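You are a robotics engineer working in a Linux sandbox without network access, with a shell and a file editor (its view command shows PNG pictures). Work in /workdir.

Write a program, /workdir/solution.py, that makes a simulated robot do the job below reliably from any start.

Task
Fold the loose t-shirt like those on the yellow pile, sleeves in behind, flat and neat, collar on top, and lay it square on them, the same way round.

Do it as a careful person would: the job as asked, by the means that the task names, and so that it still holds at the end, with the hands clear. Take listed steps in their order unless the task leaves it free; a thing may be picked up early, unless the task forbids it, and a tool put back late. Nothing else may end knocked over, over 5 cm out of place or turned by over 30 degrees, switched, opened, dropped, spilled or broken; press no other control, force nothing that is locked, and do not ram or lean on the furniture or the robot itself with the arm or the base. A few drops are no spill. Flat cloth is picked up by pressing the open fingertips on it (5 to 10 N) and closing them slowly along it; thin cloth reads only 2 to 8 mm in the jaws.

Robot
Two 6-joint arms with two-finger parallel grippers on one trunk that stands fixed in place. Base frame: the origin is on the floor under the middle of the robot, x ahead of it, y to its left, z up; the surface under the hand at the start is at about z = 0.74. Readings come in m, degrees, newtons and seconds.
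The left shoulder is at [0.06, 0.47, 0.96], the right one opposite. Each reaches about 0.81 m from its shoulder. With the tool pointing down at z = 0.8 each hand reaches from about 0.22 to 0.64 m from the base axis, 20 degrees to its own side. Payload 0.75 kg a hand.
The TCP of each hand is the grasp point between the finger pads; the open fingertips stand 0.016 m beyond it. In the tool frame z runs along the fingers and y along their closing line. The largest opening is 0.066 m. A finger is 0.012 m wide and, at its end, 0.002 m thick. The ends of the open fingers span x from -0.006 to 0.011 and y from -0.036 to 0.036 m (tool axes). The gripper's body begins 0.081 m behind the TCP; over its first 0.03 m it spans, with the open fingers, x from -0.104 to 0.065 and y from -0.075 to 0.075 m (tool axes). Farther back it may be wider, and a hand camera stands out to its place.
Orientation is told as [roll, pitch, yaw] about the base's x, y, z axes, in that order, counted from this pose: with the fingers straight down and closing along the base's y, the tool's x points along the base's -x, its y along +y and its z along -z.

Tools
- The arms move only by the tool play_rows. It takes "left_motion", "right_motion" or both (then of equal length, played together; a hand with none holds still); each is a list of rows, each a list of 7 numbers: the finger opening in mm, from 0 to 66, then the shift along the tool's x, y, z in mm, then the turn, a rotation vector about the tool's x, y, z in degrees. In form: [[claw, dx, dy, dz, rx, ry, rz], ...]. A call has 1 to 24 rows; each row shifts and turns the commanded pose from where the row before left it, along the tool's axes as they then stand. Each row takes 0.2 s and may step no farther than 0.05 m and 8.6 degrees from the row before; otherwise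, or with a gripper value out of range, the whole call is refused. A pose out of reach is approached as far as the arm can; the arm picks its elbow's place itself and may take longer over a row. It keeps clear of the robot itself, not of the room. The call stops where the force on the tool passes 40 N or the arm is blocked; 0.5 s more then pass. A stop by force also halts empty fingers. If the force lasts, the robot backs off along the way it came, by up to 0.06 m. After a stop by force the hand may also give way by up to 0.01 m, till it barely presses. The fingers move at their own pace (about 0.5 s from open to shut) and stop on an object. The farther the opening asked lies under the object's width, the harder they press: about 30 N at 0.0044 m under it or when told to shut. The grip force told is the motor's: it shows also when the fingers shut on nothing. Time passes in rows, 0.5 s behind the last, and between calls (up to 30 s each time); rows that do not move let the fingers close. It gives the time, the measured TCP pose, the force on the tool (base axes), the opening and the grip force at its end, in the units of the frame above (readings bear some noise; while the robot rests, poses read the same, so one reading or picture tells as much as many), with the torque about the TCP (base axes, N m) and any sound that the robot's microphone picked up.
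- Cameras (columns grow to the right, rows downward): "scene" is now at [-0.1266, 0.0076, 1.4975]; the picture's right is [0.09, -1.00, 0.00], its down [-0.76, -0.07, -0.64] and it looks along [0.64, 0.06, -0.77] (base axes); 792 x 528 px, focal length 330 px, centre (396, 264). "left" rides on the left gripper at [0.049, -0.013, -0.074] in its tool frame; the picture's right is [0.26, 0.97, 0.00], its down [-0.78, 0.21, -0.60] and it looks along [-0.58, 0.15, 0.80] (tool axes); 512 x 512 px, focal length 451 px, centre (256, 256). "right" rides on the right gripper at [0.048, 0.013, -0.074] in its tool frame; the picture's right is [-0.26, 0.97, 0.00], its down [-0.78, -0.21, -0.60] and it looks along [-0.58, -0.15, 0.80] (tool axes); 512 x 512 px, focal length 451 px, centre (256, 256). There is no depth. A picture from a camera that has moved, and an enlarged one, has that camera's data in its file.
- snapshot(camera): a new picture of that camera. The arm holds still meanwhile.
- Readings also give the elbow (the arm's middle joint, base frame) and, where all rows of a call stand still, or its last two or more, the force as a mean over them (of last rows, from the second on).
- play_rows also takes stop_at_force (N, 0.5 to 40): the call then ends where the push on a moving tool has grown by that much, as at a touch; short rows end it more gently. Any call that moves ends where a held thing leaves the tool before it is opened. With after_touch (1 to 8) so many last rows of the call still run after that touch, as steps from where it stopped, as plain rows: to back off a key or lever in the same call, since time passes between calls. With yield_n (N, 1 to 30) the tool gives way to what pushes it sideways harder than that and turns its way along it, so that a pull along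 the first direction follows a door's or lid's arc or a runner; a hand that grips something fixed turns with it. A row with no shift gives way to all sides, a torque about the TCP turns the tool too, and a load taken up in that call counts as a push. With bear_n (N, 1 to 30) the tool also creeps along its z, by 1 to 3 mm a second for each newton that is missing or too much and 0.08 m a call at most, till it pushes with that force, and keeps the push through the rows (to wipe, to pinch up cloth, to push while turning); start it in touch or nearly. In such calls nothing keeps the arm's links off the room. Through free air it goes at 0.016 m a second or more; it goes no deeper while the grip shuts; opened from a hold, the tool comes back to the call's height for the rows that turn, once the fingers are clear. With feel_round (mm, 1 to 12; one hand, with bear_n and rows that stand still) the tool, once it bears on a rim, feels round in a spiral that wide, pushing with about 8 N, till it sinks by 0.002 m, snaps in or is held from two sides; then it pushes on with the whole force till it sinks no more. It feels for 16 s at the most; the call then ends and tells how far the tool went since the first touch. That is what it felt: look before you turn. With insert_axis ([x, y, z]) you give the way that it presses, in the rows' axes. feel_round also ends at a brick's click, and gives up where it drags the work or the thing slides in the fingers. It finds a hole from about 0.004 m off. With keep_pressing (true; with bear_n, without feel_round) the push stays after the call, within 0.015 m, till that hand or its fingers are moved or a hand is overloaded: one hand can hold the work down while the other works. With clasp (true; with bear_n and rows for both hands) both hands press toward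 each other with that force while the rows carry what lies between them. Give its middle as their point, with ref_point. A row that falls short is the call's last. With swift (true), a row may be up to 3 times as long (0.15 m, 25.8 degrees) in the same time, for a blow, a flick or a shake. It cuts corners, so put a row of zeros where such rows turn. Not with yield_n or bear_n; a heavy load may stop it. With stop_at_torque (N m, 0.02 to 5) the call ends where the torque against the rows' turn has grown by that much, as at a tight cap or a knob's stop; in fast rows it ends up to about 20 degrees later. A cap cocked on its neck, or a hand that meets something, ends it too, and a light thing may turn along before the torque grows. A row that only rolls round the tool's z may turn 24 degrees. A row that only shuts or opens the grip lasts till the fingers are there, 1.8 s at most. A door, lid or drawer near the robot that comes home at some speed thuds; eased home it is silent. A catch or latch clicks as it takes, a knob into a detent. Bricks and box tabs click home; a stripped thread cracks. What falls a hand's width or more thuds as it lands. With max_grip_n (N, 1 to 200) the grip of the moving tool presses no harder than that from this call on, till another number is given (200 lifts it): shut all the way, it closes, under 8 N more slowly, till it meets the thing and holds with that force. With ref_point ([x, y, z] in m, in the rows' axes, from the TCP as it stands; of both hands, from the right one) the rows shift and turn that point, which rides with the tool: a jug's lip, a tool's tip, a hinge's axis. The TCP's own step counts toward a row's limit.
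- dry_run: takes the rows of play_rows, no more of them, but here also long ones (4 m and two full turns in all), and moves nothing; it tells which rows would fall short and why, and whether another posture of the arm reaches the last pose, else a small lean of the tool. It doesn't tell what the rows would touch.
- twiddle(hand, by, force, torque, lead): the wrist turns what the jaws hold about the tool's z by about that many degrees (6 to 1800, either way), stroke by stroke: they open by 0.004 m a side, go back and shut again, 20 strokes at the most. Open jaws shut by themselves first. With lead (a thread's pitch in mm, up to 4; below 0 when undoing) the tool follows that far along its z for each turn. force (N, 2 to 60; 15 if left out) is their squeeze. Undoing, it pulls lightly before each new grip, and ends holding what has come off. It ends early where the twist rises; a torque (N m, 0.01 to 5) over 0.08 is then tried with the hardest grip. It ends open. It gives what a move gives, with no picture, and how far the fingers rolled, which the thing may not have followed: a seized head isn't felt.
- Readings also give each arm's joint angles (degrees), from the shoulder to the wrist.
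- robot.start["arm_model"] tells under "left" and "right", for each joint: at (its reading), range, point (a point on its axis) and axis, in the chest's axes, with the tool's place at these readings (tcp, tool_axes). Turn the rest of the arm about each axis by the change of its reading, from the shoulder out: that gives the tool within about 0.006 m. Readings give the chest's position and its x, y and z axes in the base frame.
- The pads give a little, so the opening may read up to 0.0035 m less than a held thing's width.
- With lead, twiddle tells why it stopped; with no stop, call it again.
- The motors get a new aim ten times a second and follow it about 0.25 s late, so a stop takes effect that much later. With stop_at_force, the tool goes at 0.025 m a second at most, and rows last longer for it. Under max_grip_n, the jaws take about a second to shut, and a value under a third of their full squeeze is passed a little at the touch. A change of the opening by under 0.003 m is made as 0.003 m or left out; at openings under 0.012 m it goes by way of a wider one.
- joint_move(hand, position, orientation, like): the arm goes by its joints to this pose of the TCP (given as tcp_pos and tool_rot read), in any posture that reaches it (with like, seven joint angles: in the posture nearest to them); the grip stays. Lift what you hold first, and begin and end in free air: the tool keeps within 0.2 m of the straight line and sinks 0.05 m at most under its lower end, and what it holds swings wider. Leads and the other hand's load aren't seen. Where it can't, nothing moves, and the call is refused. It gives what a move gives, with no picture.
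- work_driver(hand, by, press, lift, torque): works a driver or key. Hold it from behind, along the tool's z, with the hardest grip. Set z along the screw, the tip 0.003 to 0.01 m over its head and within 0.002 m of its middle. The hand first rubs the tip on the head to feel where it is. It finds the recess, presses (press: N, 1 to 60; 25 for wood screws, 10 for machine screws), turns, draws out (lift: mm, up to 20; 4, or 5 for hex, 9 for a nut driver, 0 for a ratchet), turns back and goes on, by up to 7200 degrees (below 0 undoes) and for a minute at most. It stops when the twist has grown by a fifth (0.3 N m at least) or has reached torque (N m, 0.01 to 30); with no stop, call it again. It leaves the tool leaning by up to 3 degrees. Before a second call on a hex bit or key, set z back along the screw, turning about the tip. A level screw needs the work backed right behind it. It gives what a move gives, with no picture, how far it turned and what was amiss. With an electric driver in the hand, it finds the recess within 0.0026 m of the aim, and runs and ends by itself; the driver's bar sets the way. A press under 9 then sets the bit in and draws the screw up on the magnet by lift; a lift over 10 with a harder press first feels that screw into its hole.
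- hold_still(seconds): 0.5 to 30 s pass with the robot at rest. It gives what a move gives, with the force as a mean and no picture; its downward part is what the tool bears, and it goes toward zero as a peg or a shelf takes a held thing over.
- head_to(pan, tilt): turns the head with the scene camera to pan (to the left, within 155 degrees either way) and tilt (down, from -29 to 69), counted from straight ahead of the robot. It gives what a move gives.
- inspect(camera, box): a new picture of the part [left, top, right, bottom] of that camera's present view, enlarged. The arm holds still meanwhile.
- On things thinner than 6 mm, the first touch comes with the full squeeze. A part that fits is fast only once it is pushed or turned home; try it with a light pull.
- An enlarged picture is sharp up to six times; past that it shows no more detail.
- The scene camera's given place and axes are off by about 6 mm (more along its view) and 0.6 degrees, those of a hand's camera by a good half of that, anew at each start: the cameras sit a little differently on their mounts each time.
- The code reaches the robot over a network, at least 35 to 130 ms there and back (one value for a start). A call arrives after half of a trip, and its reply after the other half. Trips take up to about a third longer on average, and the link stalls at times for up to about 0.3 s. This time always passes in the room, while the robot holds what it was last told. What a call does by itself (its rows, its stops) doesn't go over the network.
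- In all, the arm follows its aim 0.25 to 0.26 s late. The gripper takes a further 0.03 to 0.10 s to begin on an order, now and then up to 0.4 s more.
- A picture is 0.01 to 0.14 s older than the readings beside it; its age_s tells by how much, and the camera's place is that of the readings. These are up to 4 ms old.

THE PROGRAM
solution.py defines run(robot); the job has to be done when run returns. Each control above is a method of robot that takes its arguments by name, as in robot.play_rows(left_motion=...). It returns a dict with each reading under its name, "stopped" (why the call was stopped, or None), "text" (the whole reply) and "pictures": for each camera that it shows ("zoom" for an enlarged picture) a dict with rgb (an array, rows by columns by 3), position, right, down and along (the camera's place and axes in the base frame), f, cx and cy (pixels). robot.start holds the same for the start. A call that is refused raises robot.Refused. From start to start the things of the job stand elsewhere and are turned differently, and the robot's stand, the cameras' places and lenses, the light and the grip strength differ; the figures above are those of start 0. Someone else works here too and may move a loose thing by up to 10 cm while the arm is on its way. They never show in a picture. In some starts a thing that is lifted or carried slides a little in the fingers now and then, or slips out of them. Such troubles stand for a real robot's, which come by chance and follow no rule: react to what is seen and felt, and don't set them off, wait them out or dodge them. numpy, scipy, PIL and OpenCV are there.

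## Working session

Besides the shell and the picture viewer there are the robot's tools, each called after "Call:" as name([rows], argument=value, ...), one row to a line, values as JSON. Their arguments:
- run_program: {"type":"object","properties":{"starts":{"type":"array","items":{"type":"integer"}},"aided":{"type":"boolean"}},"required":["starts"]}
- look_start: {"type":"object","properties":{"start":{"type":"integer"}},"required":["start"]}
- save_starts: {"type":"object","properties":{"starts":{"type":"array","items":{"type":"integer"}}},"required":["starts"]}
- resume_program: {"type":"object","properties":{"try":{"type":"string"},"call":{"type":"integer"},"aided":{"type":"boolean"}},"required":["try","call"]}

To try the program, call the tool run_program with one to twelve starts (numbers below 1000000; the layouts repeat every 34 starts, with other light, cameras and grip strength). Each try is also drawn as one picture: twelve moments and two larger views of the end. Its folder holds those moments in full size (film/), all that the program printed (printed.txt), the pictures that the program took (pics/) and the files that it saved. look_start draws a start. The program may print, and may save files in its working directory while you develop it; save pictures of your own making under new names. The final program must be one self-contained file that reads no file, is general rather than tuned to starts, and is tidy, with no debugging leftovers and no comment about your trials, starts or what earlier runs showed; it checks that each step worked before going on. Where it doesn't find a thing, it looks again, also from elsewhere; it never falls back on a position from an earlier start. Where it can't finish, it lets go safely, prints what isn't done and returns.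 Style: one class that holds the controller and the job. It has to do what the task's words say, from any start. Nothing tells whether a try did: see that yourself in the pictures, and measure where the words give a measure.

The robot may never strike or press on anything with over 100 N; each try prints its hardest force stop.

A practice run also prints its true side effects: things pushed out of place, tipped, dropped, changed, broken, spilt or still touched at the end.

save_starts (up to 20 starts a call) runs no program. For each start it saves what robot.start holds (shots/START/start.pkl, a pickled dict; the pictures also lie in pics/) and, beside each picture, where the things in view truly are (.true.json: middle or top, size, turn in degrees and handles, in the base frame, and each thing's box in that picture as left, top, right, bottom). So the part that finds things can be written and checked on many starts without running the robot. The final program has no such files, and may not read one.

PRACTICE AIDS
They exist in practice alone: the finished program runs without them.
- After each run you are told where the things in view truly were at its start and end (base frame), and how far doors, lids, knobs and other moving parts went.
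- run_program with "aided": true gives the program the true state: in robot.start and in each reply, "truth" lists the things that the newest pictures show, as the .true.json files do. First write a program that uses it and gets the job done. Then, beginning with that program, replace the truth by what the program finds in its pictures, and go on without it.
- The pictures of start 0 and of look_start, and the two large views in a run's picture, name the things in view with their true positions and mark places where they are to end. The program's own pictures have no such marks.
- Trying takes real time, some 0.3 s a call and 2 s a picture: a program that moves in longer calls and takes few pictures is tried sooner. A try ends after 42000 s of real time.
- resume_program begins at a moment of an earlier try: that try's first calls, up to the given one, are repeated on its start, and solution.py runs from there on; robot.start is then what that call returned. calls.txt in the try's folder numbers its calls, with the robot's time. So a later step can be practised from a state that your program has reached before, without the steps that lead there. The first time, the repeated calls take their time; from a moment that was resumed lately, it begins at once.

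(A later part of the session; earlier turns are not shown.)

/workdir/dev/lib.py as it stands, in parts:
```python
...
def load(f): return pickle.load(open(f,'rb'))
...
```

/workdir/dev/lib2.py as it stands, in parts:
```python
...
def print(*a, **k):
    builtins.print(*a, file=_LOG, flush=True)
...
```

```bash
cd /workdir/runs; ls | tr '\n' ' '; echo; for d in 007_start* 008_start* 010_start* 013_start*; do echo $d $(grep -a '^==' $d/log.txt 2>/dev/null | tail -1); done; nproc; ls 013_start0 | head -20; grep -a -n -E '^==|####' 013_start0/log.txt | head -70
```

```text
002_start0 003_start0 003_start1 003_start2 003_start3 004_start0 004_start1 004_start2 004_start3 004_start4 004_start5 005_start0 005_start1 005_start2 005_start3 005_start4 005_start5 005_start6 005_start7 005_start8 005_start9 006_start0 006_start1 006_start10 006_start11 006_start2 006_start3 006_start4 006_start5 006_start6 006_start7 006_start8 006_start9 007_start0 007_start1 007_start10 007_start11 007_start2 007_start3 007_start4 007_start5 007_start6 007_start7 007_start8 007_start9 008_start0 008_start1 008_start10 008_start11 008_start2 008_start3 008_start4 008_start5 008_start6 008_start7 008_start8 008_start9 009_start0 009_start1 009_start10 009_start11 009_start2 009_start3 009_start4 009_start5 009_start6 009_start7 009_start8 009_start9 010_start10 010_start11 010_start12 010_start13 010_start14 010_start15 010_start16 010_start17 010_start18 010_start19 010_start8 010_start9 011_start10 011_start11 011_start12 011_start13 011_start14 011_start15 011_start16 011_start17 011_start18 011_start19 011_start8 011_start9 012_start0 012_start1 012_start12 012_start14 012_start16 012_start17 012_start19 012_start2 012_start3 012_start4 012_start8 012_start9 013_start0 013_start1 013_start12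 013_start14 013_start16 013_start19 013_start2 013_start3 013_start4 013_start5 013_start8 013_start9 
007_start0 == v13 nearer call=28 t=57 real=1118
007_start1 == v13 nearer call=28 t=44 real=635
007_start10 == v44 stack call=90 t=167 real=2861
007_start11 == v50 stack call=102 t=204 real=3572
007_start2 == v45 stack call=94 t=180 real=2729
007_start3 == v13 nearer call=28 t=44 real=655
007_start4 == v13 nearer call=28 t=43 real=647
007_start5 == v47 stack call=96 t=162 real=2829
007_start6 == v13 nearer call=28 t=50 real=873
007_start7 == v13 nearer call=28 t=42 real=654
007_start8 == v22 round call=47 t=90 real=1774
007_start9 == v13 nearer call=28 t=47 real=847
008_start0 == v39 fetched call=83 t=168 real=3236
008_start1 == v51 stack call=105 t=197 real=3553
008_start10 == v39 fetched call=82 t=129 real=2304
008_start11 == v54 stack call=113 t=206 real=3568
008_start2 == v38 fetched call=80 t=155 real=2824
008_start3 == v51 stack call=106 t=176 real=3635
008_start4 == v29 round call=60 t=95 real=1723
008_start5 == v50 stack call=106 t=165 real=2745
008_start6 == v39 fetched call=85 t=143 real=2443
008_start7 == v51 stack call=105 t=187 real=3432
008_start8 == v26 round call=55 t=90 real=1609
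008_start9 == v26 round call=55 t=79 real=1413
010_start10 == v66 Plook call=163 t=230 real=5520
010_start11 == v99 Plook call=224 t=356 real=7046
010_start12 == v65 Plook call=145 t=249 real=6202
010_start13 == v98 Plook call=245 t=312 real=6477
010_start14 == v22 Blook call=45 t=64 real=1155
010_start15 == v73 Plook call=200 t=280 real=6209
010_start16 == v68 Plook call=166 t=226 real=5134
010_start17 == v95 Plook call=217 t=297 real=5971
010_start18 == v75 Plook call=169 t=258 real=5677
010_start19 == v70 Plook call=172 t=238 real=5697
010_start8 == v66 Plook call=165 t=254 real=6120
010_start9 == v20 Blook call=39 t=45 real=820
013_start0 == v87 Plook call=180 t=295 real=5188
013_start1 == v71 Plook call=148 t=255 real=4664
013_start12 == v68 Plook call=143 t=225 real=4293
013_start14 == v72 Plook call=152 t=244 real=4685
013_start16 == v73 Plook call=153 t=257 real=4352
013_start19 == v82 Plook call=173 t=280 real=4951
013_start2 == v67 Plook call=139 t=243 real=4572
013_start3 == v68 Plook call=142 t=232 real=4419
013_start4 == v85 Hhover call=162 t=224 real=3809
013_start5 == v106 Plook call=223 t=297 real=4921
013_start8 == v73 Plook call=155 t=250 real=4760
013_start9 == v70 Plook call=146 t=229 real=4621
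2
calls.txt
film
film.png
log.txt
pics
printed.txt
solution.py
v01_Alook.pkl
v02_Aabove_left.pkl
v03_Aabove_right.pkl
v04_Ahover.pkl
v05_Alook.pkl
v06_Ahover.pkl
v07_Aabove_left.pkl
v08_Aabove_right.pkl
v09_Apressed_left.pkl
v10_Apressed_right.pkl
v11_Apinched_left.pkl
v12_Apinched_right.pkl
v13_Aheld.pkl
2:#### step fold_first_side
4:== v01 Alook call=4 t=2 real=8
10:== v04 Ahover call=8 t=7 real=16
15:== v05 Alook call=12 t=19 real=271
22:== v06 Ahover call=14 t=23 real=281
29:== v13 Aheld call=24 t=42 real=858
35:== v14 Aheld call=26 t=43 real=897
41:== v15 Aheld call=28 t=45 real=931
48:== v16 Alook call=31 t=51 real=984
53:#### step fold_second_side
55:== v17 Blook call=33 t=52 real=988
62:== v18 Bhover call=35 t=56 real=996
66:== v19 Blook call=38 t=62 real=1111
73:== v20 Bhover call=40 t=66 real=1121
80:== v27 Bheld call=50 t=90 real=1844
86:== v28 Bheld call=52 t=91 real=1887
92:== v29 Bheld call=54 t=93 real=1930
99:== v30 Blook call=57 t=99 real=2014
104:#### step fold_in_half
106:== v31 Hlook call=59 t=100 real=2018
113:== v32 Hhover call=61 t=105 real=2030
117:== v33 Hlook call=64 t=114 real=2241
124:== v34 Hhover call=66 t=118 real=2251
141:== v45 Hlook call=87 t=140 real=2705
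148:== v46 Hhover call=89 t=144 real=2715
152:== v47 Hlook call=92 t=151 real=2794
159:== v48 Hhover call=94 t=154 real=2801
170:== v58 Hheld call=110 t=176 real=3427
175:== v59 Hheld call=112 t=180 real=3569
181:== v60 Hlook call=115 t=186 real=3636
186:#### step lay_on_pile
188:== v61 Llook call=117 t=187 real=3640
195:== v62 Lhover call=119 t=191 real=3652
200:== v63 Llook call=123 t=204 real=4144
207:== v64 Lhover call=125 t=207 real=4152
211:== v65 Llook call=128 t=212 real=4245
219:== v66 Lhover call=130 t=215 real=4252
230:== v67 Llook call=139 t=227 real=4323
236:== v68 Lhover call=141 t=231 real=4333
243:== v75 Llift call=151 t=241 real=4607
247:== v76 Lhang call=153 t=243 real=4647
251:== v77 Lhang call=155 t=245 real=4694
255:== v78 Lover call=157 t=248 real=4746
259:== v79 Lheld call=159 t=250 real=4817
264:== v80 Lheld call=161 t=252 real=4848
270:#### step put_pile_back
272:== v81 Plook call=165 t=259 real=4959
278:== v82 Phover call=167 t=264 real=4969
282:== v83 Plook call=170 t=271 real=5031
289:== v84 Phover call=172 t=275 real=5038
293:== v85 Plook call=175 t=282 real=5090
300:== v86 Phover call=177 t=286 real=5099
304:== v87 Plook call=180 t=295 real=5188
```

```bash
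cd /workdir/dev; python3 rows.py 013 390 0,1,2,3,5,8,9,12,14,16,19 'Llook:-1@0.15' 4 2>&1 | tail -3; grep -a -E 'g=[0-9]\.[0-9].*g=[0-9]\.[0-9]' ../runs/013_start1/log.txt | cut -c1-170 | tail -22; sed -n '/def shoulder_bites/,/def fold_in_half/p' job10.py; sed -n '/def end_bite/,/def aim/p' job10.py
```

```text
  #20 n=8 l:[0.263 0.132 0.742] e=[ 5 -6  9] F=[-1  2 10] g=2.2 r:[ 0.366 -0.183  0.742] e=[6 7 9] F=[ 0  1 11] g=2.5 
  #23 n=14 l:[0.493 0.131 0.78 ] e=[-3 -1  4] F=[-10   7   1] g=2.2 r:[ 0.46  -0.181  0.769] e=[-2  2  4] F=[-4 -3  1] g=2.5 
  #25 n=2 l:[0.499 0.13  0.777] e=[ 0 -2  1] F=[ 4 -3  2] g=2.2 r:[ 0.473 -0.18   0.767] e=[-1  3  2] F=[-6 -3  0] g=2.5 
  #44 n=8 l:[0.594 0.154 0.746] e=[ 4 -6 12] F=[-7  2  6] g=2.5 r:[ 0.501 -0.163  0.742] e=[ 4  6 11] F=[ 0  0 10] g=2.5 
  #47 n=14 l:[0.366 0.155 0.786] e=[ 3 -2 10] F=[ 1 -2  1] g=2.5 r:[ 0.4   -0.161  0.759] e=[ 0  0 -6] F=[ 3  4 -1] g=2.5 
  #49 n=3 l:[0.34  0.159 0.772] e=[ 1  2 -4] F=[ 4 -4 -2] g=2.5 r:[ 0.381 -0.162  0.755] e=[ -2  -1 -10] F=[ 5  4 -2] g=2.5 
  #51 n=2 l:[0.324 0.16  0.769] e=[ 1  3 -7] F=[ 4 -5 -3] g=2.5 r:[ 0.38  -0.161  0.755] e=[ -2   0 -10] F=[ 4  4 -2] g=2.5 
  #70 n=8 l:[0.294 0.075 0.746] e=[ 4 -4  9] F=[ 1 -1  5] g=4.2 r:[ 0.292 -0.053  0.748] e=[ 5  7 10] F=[0 0 5] g=3.9 
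  #73 n=10 l:[0.309 0.08  0.927] e=[ -3   3 -14] F=[-1 -1 -4] g=3.9 r:[ 0.307 -0.057  0.928] e=[ -3   1 -13] F=[ 0  0 -3] g=3.9 
  #75 n=14 l:[0.548 0.077 0.784] e=[-3 -2  3] F=[-7  4  2] g=3.9 r:[ 0.547 -0.054  0.784] e=[-3  3  3] F=[-4 -2  2] g=3.9 
  #112 n=9 l:[ 0.536 -0.002  0.754] e=[ 3 -6 12] F=[ 3 -3  5] g=8.4 r:[ 0.533 -0.133  0.751] e=[ 4  8 11] F=[-1 -1  8] g=7.6 
  #115 n=6 l:[ 0.523 -0.003  0.841] e=[ -1   0 -20] F=[ 7 -6 -2] g=5.0 r:[ 0.502 -0.136  0.847] e=[ -2   2 -14] F=[ 6  3 -2] g=6.7 
  #117 n=5 l:[ 0.522 -0.004  0.946] e=[ -2   0 -25] F=[-1 -1 -3] g=5.0 r:[ 0.5   -0.136  0.952] e=[ -4   2 -19] F=[ 1  2 -5] g=6.7 
  #119 n=10 l:[0.515 0.23  0.96 ] e=[  2  -3 -11] F=[ 8 -2 -1] g=5.0 r:[0.484 0.1   0.972] e=[-1  1  1] F=[-7 -6 -3] g=6.7 
  #121 n=8 l:[0.399 0.249 0.916] e=[-1 -2 -6] F=[ 5 -1 -3] g=5.0 r:[0.372 0.117 0.901] e=[  1   0 -21] F=[ 6  9 -1] g=6.7 
  #123 n=10 l:[0.299 0.264 0.847] e=[ 3 -4  4] F=[ 2 -1  3] g=5.0 r:[0.27  0.136 0.847] e=[2 2 5] F=[1 2 2] g=6.7 
  #125 n=2 l:[0.295 0.271 0.836] e=[ 4 -4  5] F=[ 2 -1  2] g=5.0 r:[0.265 0.139 0.834] e=[ 2 -2  3] F=[-2 -5  2] g=6.7 
    def shoulder_bites(self, frame):
        """Bites beside the collar that reach far enough in to take the sleeves as well."""
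        near = local(frame, self.outline)[:, 0].min()
        corners = {hand: local(frame, self.corner(place(frame, near + 0.025, 0.09 * s), frame[2] + 125 * s))
                   for hand, s in SIDE.items()}
        inner = max(u for u, _ in corners.values()) + 0.027
        bites = {hand: self.end_bite(frame, SIDE[hand] * max(abs(v) - 0.021, 0.056), top=0.008, dip=1.5, fine=True)
                 for hand, (_, v) in corners.items()}
        for bite in bites.values():
            bite.depth = np.clip(inner - local(frame, bite.edge)[0], 0.035, 0.054)
            bite.width = bite.depth + 0.01
        self.note("corners", *[1000 * c for c in corners.values()], *[round(1000 * b.depth) for b in bites.values()])
        return bites

    def aim(self, hand, bite, touching=False):
        """Set the bite by where the hand's own camera sees the cloth's edge; touching it, the height is known."""
        height = self.pose(hand)[0][2] - 0.003 if touching else TABLE + 0.002 + bite.top / 4
        points = border(self.hand_picture(hand), height) - bite.shift[:2]
        points = points[np.linalg.norm(points - bite.edge[:2], axis=1) < (0.05 if touching else 0.065)]
        if len(points) < 25:
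            self.note("no border", hand)
            return
        shift, angle, gaps = register(self.outline, points, bite.edge[:2], 0.028)
        self.note("aim", hand, touching, len(points), 1000 * shift, 1000 * (bite.shift[:2] + shift), round(angle, 1), round((gaps < 0.004).mean(), 2))
        if bite.lean and not touching:
            along = heading(bite.yaw)[:2]
            shift = shift - 0.5 * (shift @ along) * along
        if (gaps < 0.004).mean() > 0.6:
            bite.shift = bite.shift + np.r_[shift, 0]

    # Handling cloth

    def slide(self, frame, goal, spots, top, route):
        """Press on the cloth at spots {hand: (u, v, tool's yaw)} and take its frame to the goal.

        In a large turn, the route's points (x, y, yaw) bend the way that the spots' middle takes.
        """
        centre = np.mean([spot[:2] for spot in spots.values()], 0)
        start, end = (np.r_[place(f, *centre)[:2], f[2]] for f in (frame, goal))
        points = [start, *np.array(route if abs(goal[2] - frame[2]) > 45 else ()), end]

        def station(share, height):
            now = curve(points, share)
            poses = {}
            for hand, (u, v, yaw) in spots.items():
                arm = np.array([u, v]) - centre
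                arm *= 1 + 0.008 * min(1, 3 * share) / max(np.linalg.norm(arm), 0.01)   # keeps the cloth taut
                poses[hand] = place(now, *arm, height), tool(now[2] + yaw), 30 if len(spots) > 1 else 64
            return poses

        way = np.abs(np.diff(points, axis=0)).sum(0)
        shares = np.linspace(0, 1, int(max(np.hypot(*way[:2]) / 0.022, way[2] / 6, 3)) + 2)
        self.move([station(0, top + 0.06), station(0, top + 0.02)])
        for hand in spots:
            if not self.mounts[hand]:
                self.hand_picture(hand)
        self.check_unmoved()
        if self.move([station(0, top + 0.004), station(0, -0.008)] + [station(share, -0.008) for share in shares]
                     + [station(1, height) for height in (-0.008, top + 0.02, top + 0.06)]):
            self.yaw = goal[2]

    def bring(self, find, goal, slack, spots, top=0.0, route=()):
        """Slide the cloth until it lies within slack (x, y, yaw) of the goal, as the hands reckon places."""
        for attempt in range(4):
            frame = find()
            self.yaw = frame[2]
            felt = frame + np.mean([self.offset[hand] for hand in spots], 0)
            self.note("bring", felt - goal)
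            if (np.abs(felt - goal) < np.multiply(slack, 1 + attempt / 6)).all():
                return frame
            if attempt < 3:
                self.slide(felt, np.array(goal), spots, top, route)
        raise Setback("the shirt does not slide to where the hands can work on it")

    def shut(self, hands, press):
        """Close the fingers slowly while they bear on the cloth; False if the robot stopped early."""
        rows = [{} for _ in range(int(max(1000 * self.gap(hand) - 9 for hand in hands) / 5) + 3)]
        for hand in hands:
            (tip, axes, gap), at = self.goal[hand], self.pose(hand)[0]
            sink = press * np.interp(np.linalg.norm((at - SHOULDER[hand])[:2]), [0.45, 0.68], [0.009, 0.013])
            gaps = [*np.linspace(min(gap, max(1000 * self.gap(hand), 9)), 9, len(rows) - 1), 0]
            for row, gap in zip(rows, gaps):
                row[hand] = np.r_[tip[:2], at[2] - sink], axes, gap
        return self.play(rows)

    def pinch(self, bites):
        """Take the cloth with both hands; a hand that shuts on nothing tries once more."""
        def over(hands, height):
            poses = {}
            for hand in hands:
                bite = bites[hand]
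                tip = bite.middle + bite.shift
                dip = 1.9 + 1.6 * away(hand, tip) @ heading(bite.out) + bite.dip
                dip += self.DIPS[self.misses[hand] % len(self.DIPS)]
                axes = turn(heading(bite.out + 90), dip) @ level(hand, tip, bite.yaw, bite.lean)
                if height > 0:
                    tip = tip + (height + bite.top) * UP
                else:
                    tip = tip + (height + 0.007 * np.hypot(*axes[:2, 2])) * UP - 0.005 * away(hand, tip)
                poses[hand] = tip, axes, 1000 * bite.width
            return poses

        todo, down = list(bites), (0.008, 0, -0.008, -0.008)
        for hand in todo:
            bites[hand].shift = self.offset[hand]
        self.move([over(todo, 0.075), over(todo, 0.02)])
        self.check_unmoved()
        for hand in todo:
            self.aim(hand, bites[hand])
            self.offset[hand] = bites[hand].shift
        for press in (1, 1.2):
            self.move([over(todo, height) for height in (0.018, *down)])
            for hand in (hand for hand in todo if bites[hand].fine):
                self.aim(hand, bites[hand], touching=True)
            astray = [hand for hand in todo if bites[hand].fine and np.linalg.norm(
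                (bites[hand].middle + bites[hand].shift - self.pose(hand)[0])[:2]) > 0.005]
            if astray:
                self.move([{hand: (self.goal[hand][0] + 0.035 * UP, *self.goal[hand][1:]) for hand in astray}]
                          + [over(astray, height) for height in (0.022, 0.018, *down)])
            self.shots(todo, "pressed")  # dev
            any(self.shut(todo, press) for _ in range(3))
            self.shots(todo, "pinched")  # dev
            todo = [hand for hand in todo if self.gap(hand) < self.HELD]
            if not todo:
                self.trail = [{hand: (self.pose(hand)[0] + 0.004 * UP, self.goal[hand][1], 0) for hand in HANDS}]
                return
            before = {hand: bites[hand].shift for hand in todo}
            for hand in todo:
                self.misses[hand] += 1
            self.move([over(todo, 0.012), over(todo, 0.04), over(todo, 0.02)])
            for hand in todo:
                self.aim(hand, bites[hand])
            if any(np.linalg.norm(bites[hand].shift - before[hand]) > 0.015 for hand in todo):
                break
        self.release()
        raise Setback("the fingers get no hold of the cloth")

    def carry(self, stations, step=0.046, commit=0):
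        """Take held cloth along. If it slips out before the last commit stations, lay it back as it was."""
        while stations:
            count = len(stations)
            if not self.move(stations, step):
                count = 1 + np.argmin([np.linalg.norm(s["left"][0] - self.pose("left")[0]) for s in stations])
            self.trail, stations = self.trail + stations[:count], stations[count:]
            if min(map(self.gap, HANDS)) < self.HELD and len(stations) >= commit:
                self.move(self.trail[::-1])
                self.release()
                raise Setback("the cloth slips out of the fingers")

    def release(self, ahead=0.0, opening=26):
        steps = ((0, 0), (0, 0), (0.4, 0.004), (0.8, 0.016), (1, 0.04), (1, 0.08))
        self.move([{hand: (tip + share * ahead + up * UP, axes, max(gap, opening))
                    for hand, (tip, axes, gap) in self.goal.items()} for share, up in steps])

    # Folding

    def half_width(self, u):
        """Of the folded shirt; the lower half is a little narrower, so that it stays hidden."""
        return self.shirt["half"] * (0.535 + 0.02 * np.asarray(u) / self.shirt["length"])

    def excess_width(self, frame, side):
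        """How far the held fold lies outside its place, at the sleeve and at the hem; None if it is hidden."""
        points = border(self.table_picture(), TABLE + 0.003)
        points = points[distances(points, self.outline) < 0.2]
        u, v = local(frame, points).T
        resting = points[(side * v < 0.03) & (u < 0.46)]
        if len(resting) < 40:
            return None
        shift, angle, _ = register(self.outline, resting[::2], place(frame, 0.2, 0)[:2], 0.012)
        u, v = local(np.r_[place(frame, 0.2, 0)[:2] + shift, frame[2] + angle], points).T + [[0.2], [0]]
        fold = (np.abs(side * v - 0.11) < 0.045) & (u > 0.02) & (u < 0.385)
        if fold.sum() < 40 or np.ptp(u[fold]) < 0.15:
            return None
        at = np.array([0.36, 0.02])
        self.note("rest", len(resting), 1000 * shift, round(angle, 1), fold.sum(), round(u[fold].max(), 2))
        return side * np.polyval(fit_line(u[fold], v[fold]), at) - self.half_width(at)

    def fold_side(self, frame, side):
        """Fold one side over with its sleeve. The collar lies to the left."""
        yaw, inward = frame[2], heading(frame[2] - 90 * side)
        cuff, hem = place(frame, *(self.shirt["cuff"] * [1, side])), place(frame, 0, self.shirt["half"] * side)
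        bites = {"left": Bite(self.corner(cuff, yaw + 76 * side), yaw + 76 * side, yaw - 180 - 14 * side),
                 "right": Bite(self.corner(hem, yaw + 135 * side), yaw + 135 * side, yaw + 45 * side)}
        ends = {"left": (turn(heading(yaw), 18 * side) @ tool(yaw - 180 + 14 * side), 0.035, 0.056),
                "right": (tool(yaw - 30 * side), 0.024, 0.020)}
        self.pinch(bites)
        stations = [{} for _ in range(14)]
        for hand, (axes, height, slack) in ends.items():
            u, v = local(frame, bites[hand].inner)
            start, travel = flat(self.pose(hand)[0]), 2 * (abs(v) - self.half_width(u)) - slack
            for station, share in zip(stations, np.linspace(0, 1, len(stations) + 1)[1:]):
                along = travel * (share + (1 - np.cos(np.pi * share)) / 2) / 2
                up = 0.45 * travel * np.sin(np.pi * share) + 0.003 + share * (height - 0.003)
                station[hand] = start + along * inward + up * UP, blend(self.goal[hand][1], axes, share), 0
        self.carry(stations, commit=5)
        for _ in range(5):
            excess = self.excess_width(frame, side)
            self.note("excess", None if excess is None else 1000 * excess)
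            if excess is None or excess.max() < 0.003:
                break
            pulls = dict(zip(HANDS, np.clip(1.8 * excess, 0, 0.025)))
            self.move([{hand: (tip + pulls[hand] * inward, axes, 0) for hand, (tip, axes, _) in self.goal.items()}], 0.01)
        self.release(0.008 * inward)
        self.look()
        widest = (side * local(frame, self.outline)[:, 1]).max()
        self.note("widest", widest)
        if widest > self.shirt["half"] + 0.02:
            raise Setback("a side of the shirt does not stay folded")

    def fold_first_side(self):
        frame = self.bring(self.find_open, (0.526, -0.19, 90), (0.016, 0.035, 6),
                           {"left": (0.33, 0.09, -92), "right": (0.11, -0.09, -2)}, route=self.ROUTE)
        self.fold_side(frame, 1)

    def fold_second_side(self):
        frame = self.bring(lambda: self.find_open(1), (0.34, -0.18, 90), (0.018, 0.035, 6),
                           {"left": (0.395, 0.01, -150), "right": (0.07, 0.0, -30)}, 0.008)
        self.fold_side(frame, -1)
        self.yaw -= 180     # from here on it points from the end that is to lie near

    def fold_in_half(self):
    def end_bite(self, frame, v, **shape):
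        """A bite at the near end of the folded shirt, this far off its axis; the hand leans clear of the other."""
        uv = local(frame, self.outline)
        u = uv[np.abs(uv[:, 1] - v) < 0.003, 0]
        if not len(u):
            raise Setback("the folded shirt is too narrow")
        lean = int(np.interp(abs(v), [0.055, 0.07], [39, 34]))
        return Bite(place(frame, u.min(), v), frame[2] + 180, frame[2] - 90 * np.sign(v), lean, **shape)

    def shoulder_bites(self, frame):
        """Bites beside the collar that reach far enough in to take the sleeves as well."""
        near = local(frame, self.outline)[:, 0].min()
        corners = {hand: local(frame, self.corner(place(frame, near + 0.025, 0.09 * s), frame[2] + 125 * s))
                   for hand, s in SIDE.items()}
        inner = max(u for u, _ in corners.values()) + 0.027
        bites = {hand: self.end_bite(frame, SIDE[hand] * max(abs(v) - 0.021, 0.056), top=0.008, dip=1.5, fine=True)
                 for hand, (_, v) in corners.items()}
        for bite in bites.values():
            bite.depth = np.clip(inner - local(frame, bite.edge)[0], 0.035, 0.054)
            bite.width = bite.depth + 0.01
        self.note("corners", *[1000 * c for c in corners.values()], *[round(1000 * b.depth) for b in bites.values()])
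        return bites

    def aim(self, hand, bite, touching=False):
```

View /workdir/view/a.png

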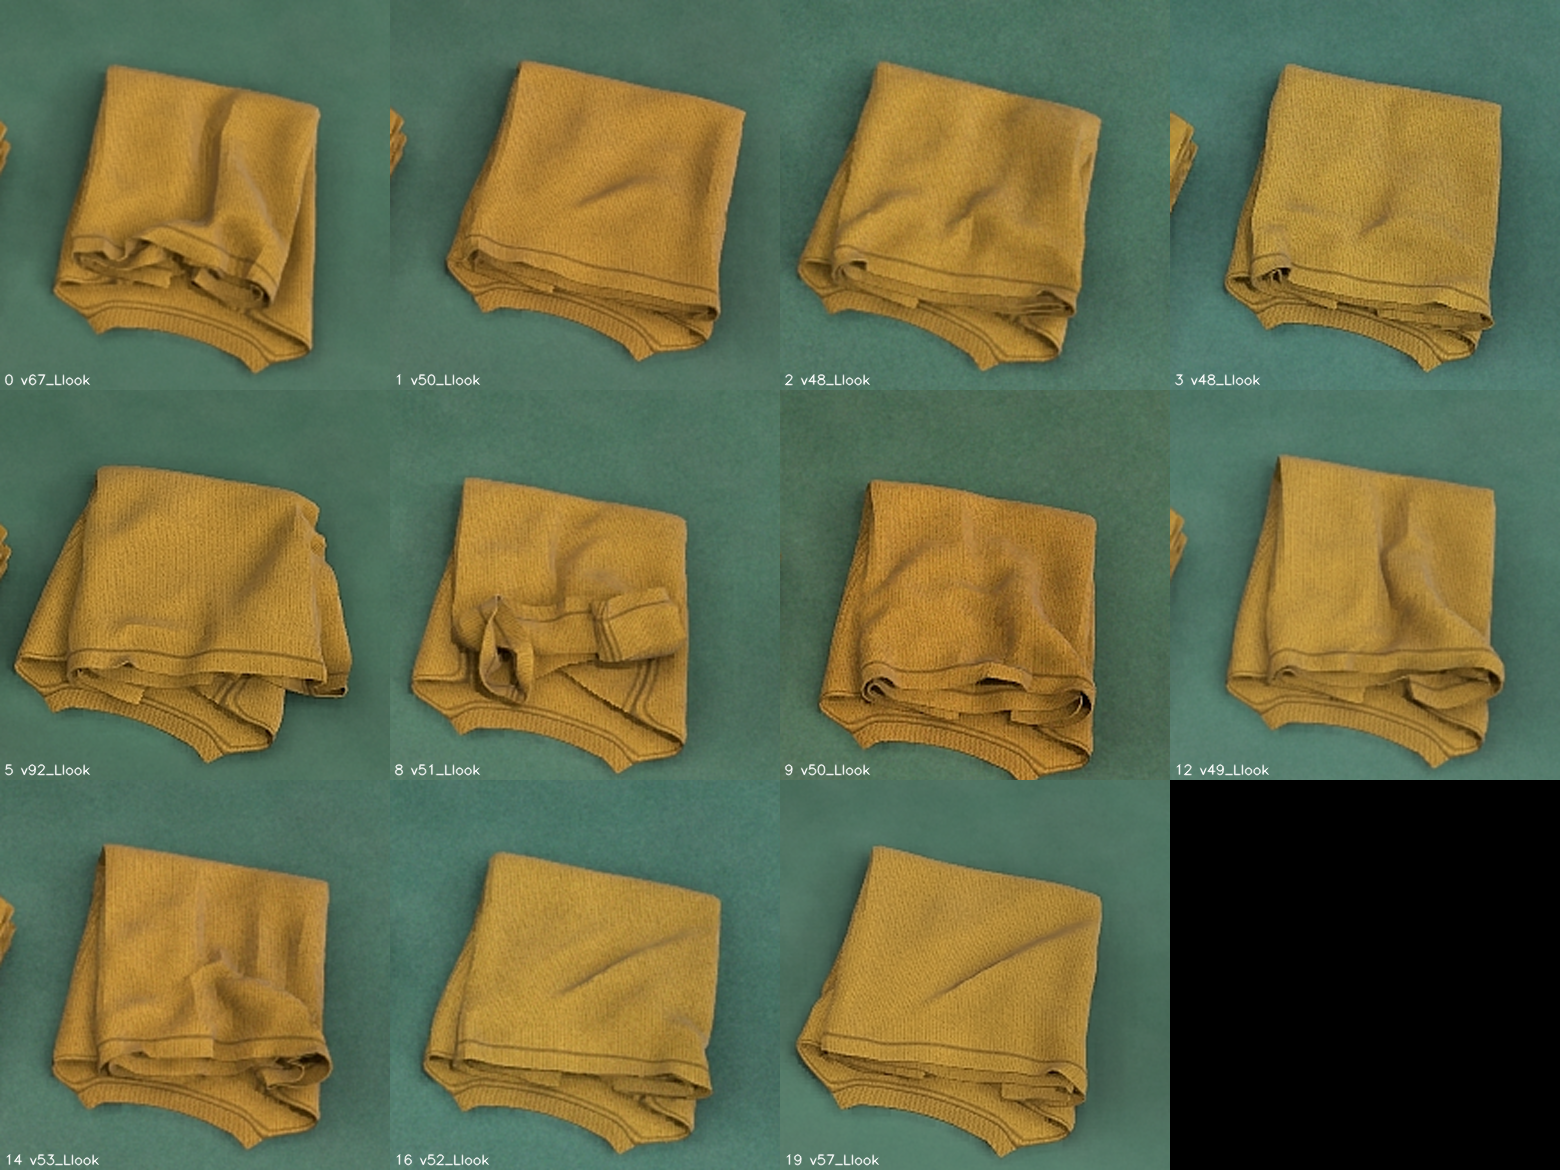

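```bash
cd /workdir/dev; python3 rows.py 010 390 8,10,11,12,13,15,16,17,18,19 'Hlook:-1@0.15' 4 2>&1 | tail -3; cp ../view/a.png ../view/b.png; python3 rows.py 013 390 0,1,2,3,8,9,12,14,16,19 'Plook:0@0.15' 4 2>&1 | tail -3; ls ../runs/010_start12 | grep -E '_H' | tr '\n' ' '
```

```text
v31_Hlook.pkl v32_Hhover.pkl v33_Hlook.pkl v34_Hhover.pkl v35_Habove_left.pkl v36_Habove_right.pkl v37_Hpressed_left.pkl v38_Hpressed_right.pkl v39_Hpinched_left.pkl v40_Hpinched_right.pkl v41_Habove_left.pkl v42_Hpressed_left.pkl v43_Hpinched_left.pkl v44_Hheld.pkl v45_Hflipped.pkl v46_Hlook.pkl 
```

View /workdir/view/b.png

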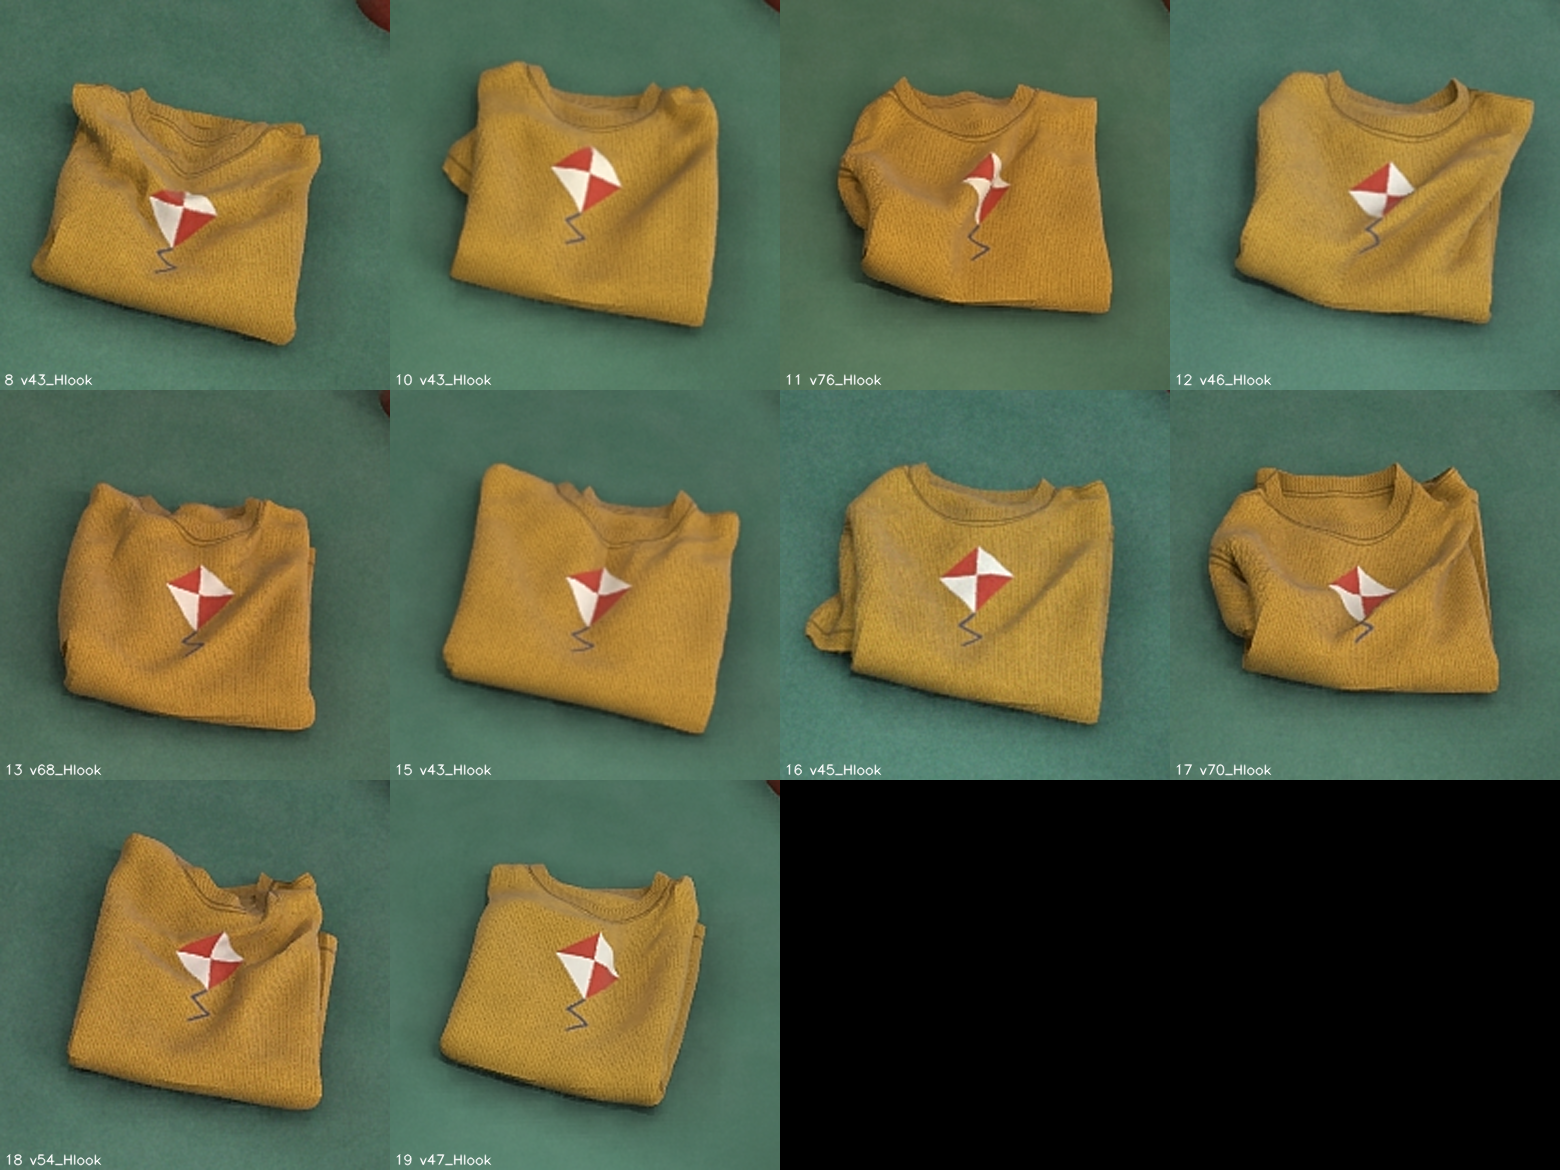

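```bash
cd /workdir/dev; cat t20.py; python3 t20.py 013 2>&1 | tail -24 | cut -c1-170; python3 - <<'E'
import json,glob
for s in (0,7,15):
    f=glob.glob(f'/workdir/shots/{s}/pics/*scene.true.json')[0]; d=json.load(open(f))
    d=d if isinstance(d,list) else d.get('things',d)
    for t in d:
        if isinstance(t,dict) and t.get('centre',[0,0,0])[1]<-0.2: print(s,{k:v for k,v in t.items() if k!='box'})
E
python3 rows.py 013 500 0,1,3 'Llook:-1@0.42,-0.05,0.76,0.42' 'Plook:0@0.12' 3
```

```text
from core import *; from lib import *
np.set_printoptions(precision=0,suppress=True,linewidth=250)
run=sys.argv[1]
for s in starts(run):
    if not get(run,s,'Plook'): continue
    a=load(get(run,s,'Llook')[-1]); b=load(get(run,s,'Plook')[0]); h=load(get(run,s,'Lheld')[-1])
    o=min(outlines(a['pic'])[:2],key=lambda o:centroid(o)[0]); fr,size=fit_box(a['pic']['position'],o)
    p0=find_print(a['pic'],fr,TABLE+.063); p1=find_print(b['pic'],fr,TABLE+.085); p2=find_print(h['pic'],fr,TABLE+.093)
    f=lambda p: None if p is None else 1000*local(fr,p)
    def far(pic,z):
        u,v=local(fr,border(pic,TABLE+z)).T; k=(u>0.05)&(u<0.2)&(abs(v)<0.07); return k.sum(),round(1000*np.median(u[k]))
    T=b['truth']; t=[t for t in T if 'loose' in t['name']][0]; P=[p for p in T if p['name']=='folded t-shirt']
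    if not P: continue
    p=max(P,key=lambda p:p['centre'][2]); tf=np.r_[p['centre'][:2],(p['yaw']+180)%180-90]
    print(s,'size',1000*size,'pile print',f(p0),'held',f(p2),'laid',f(p1),'far pile',far(a['pic'],.06),'held',far(h['pic'],.075),'laid',far(b['pic'],.075),'neck',1000*local(tf,np.array(t['neck'])),'mid',1000*local(tf,np.array(t['corners'])).mean(0))
0 size [188. 168.  63.] pile print [-15.   2.] held [-8. -3.] laid [-5. -1.] far pile (np.int64(96), 94) held (np.int64(71), 103) laid (np.int64(100), 101) neck [105.   1
1 size [188. 167.  63.] pile print [-16.   2.] held [11. -8.] laid [15. -4.] far pile (np.int64(94), 94) held (np.int64(48), 103) laid (np.int64(99), 103) neck [117. -13.
2 size [190. 170.  64.] pile print [-14.   2.] held [-10.   6.] laid [-8.  7.] far pile (np.int64(101), 97) held (np.int64(60), 101) laid (np.int64(98), 100) neck [103.  
3 size [190. 170.  64.] pile print [-15.   3.] held [-9. -0.] laid [ 2. -6.] far pile (np.int64(100), 97) held (np.int64(97), 107) laid (np.int64(89), 106) neck [111. -27
Traceback (most recent call last):
  File "/workdir/dev/t20.py", line 6, in <module>
    a=load(get(run,s,'Llook')[-1]); b=load(get(run,s,'Plook')[0]); h=load(get(run,s,'Lheld')[-1])
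                                                                          ~~~~~~~~~~~~~~~~~~^^^^
IndexError: list index out of range
7 {'name': 'earphone box', 'centre': [0.428, -0.442, 0.748], 'size': [0.085, 0.046, 0.017], 'yaw': -95.0, 'tilt': 0, 'foot_top_z': [0.74, 0.757]}
7 {'name': 'watch strap box', 'centre': [0.328, -0.442, 0.748], 'size': [0.11, 0.036, 0.017], 'yaw': -86.0, 'tilt': 0, 'foot_top_z': [0.74, 0.757]}
```

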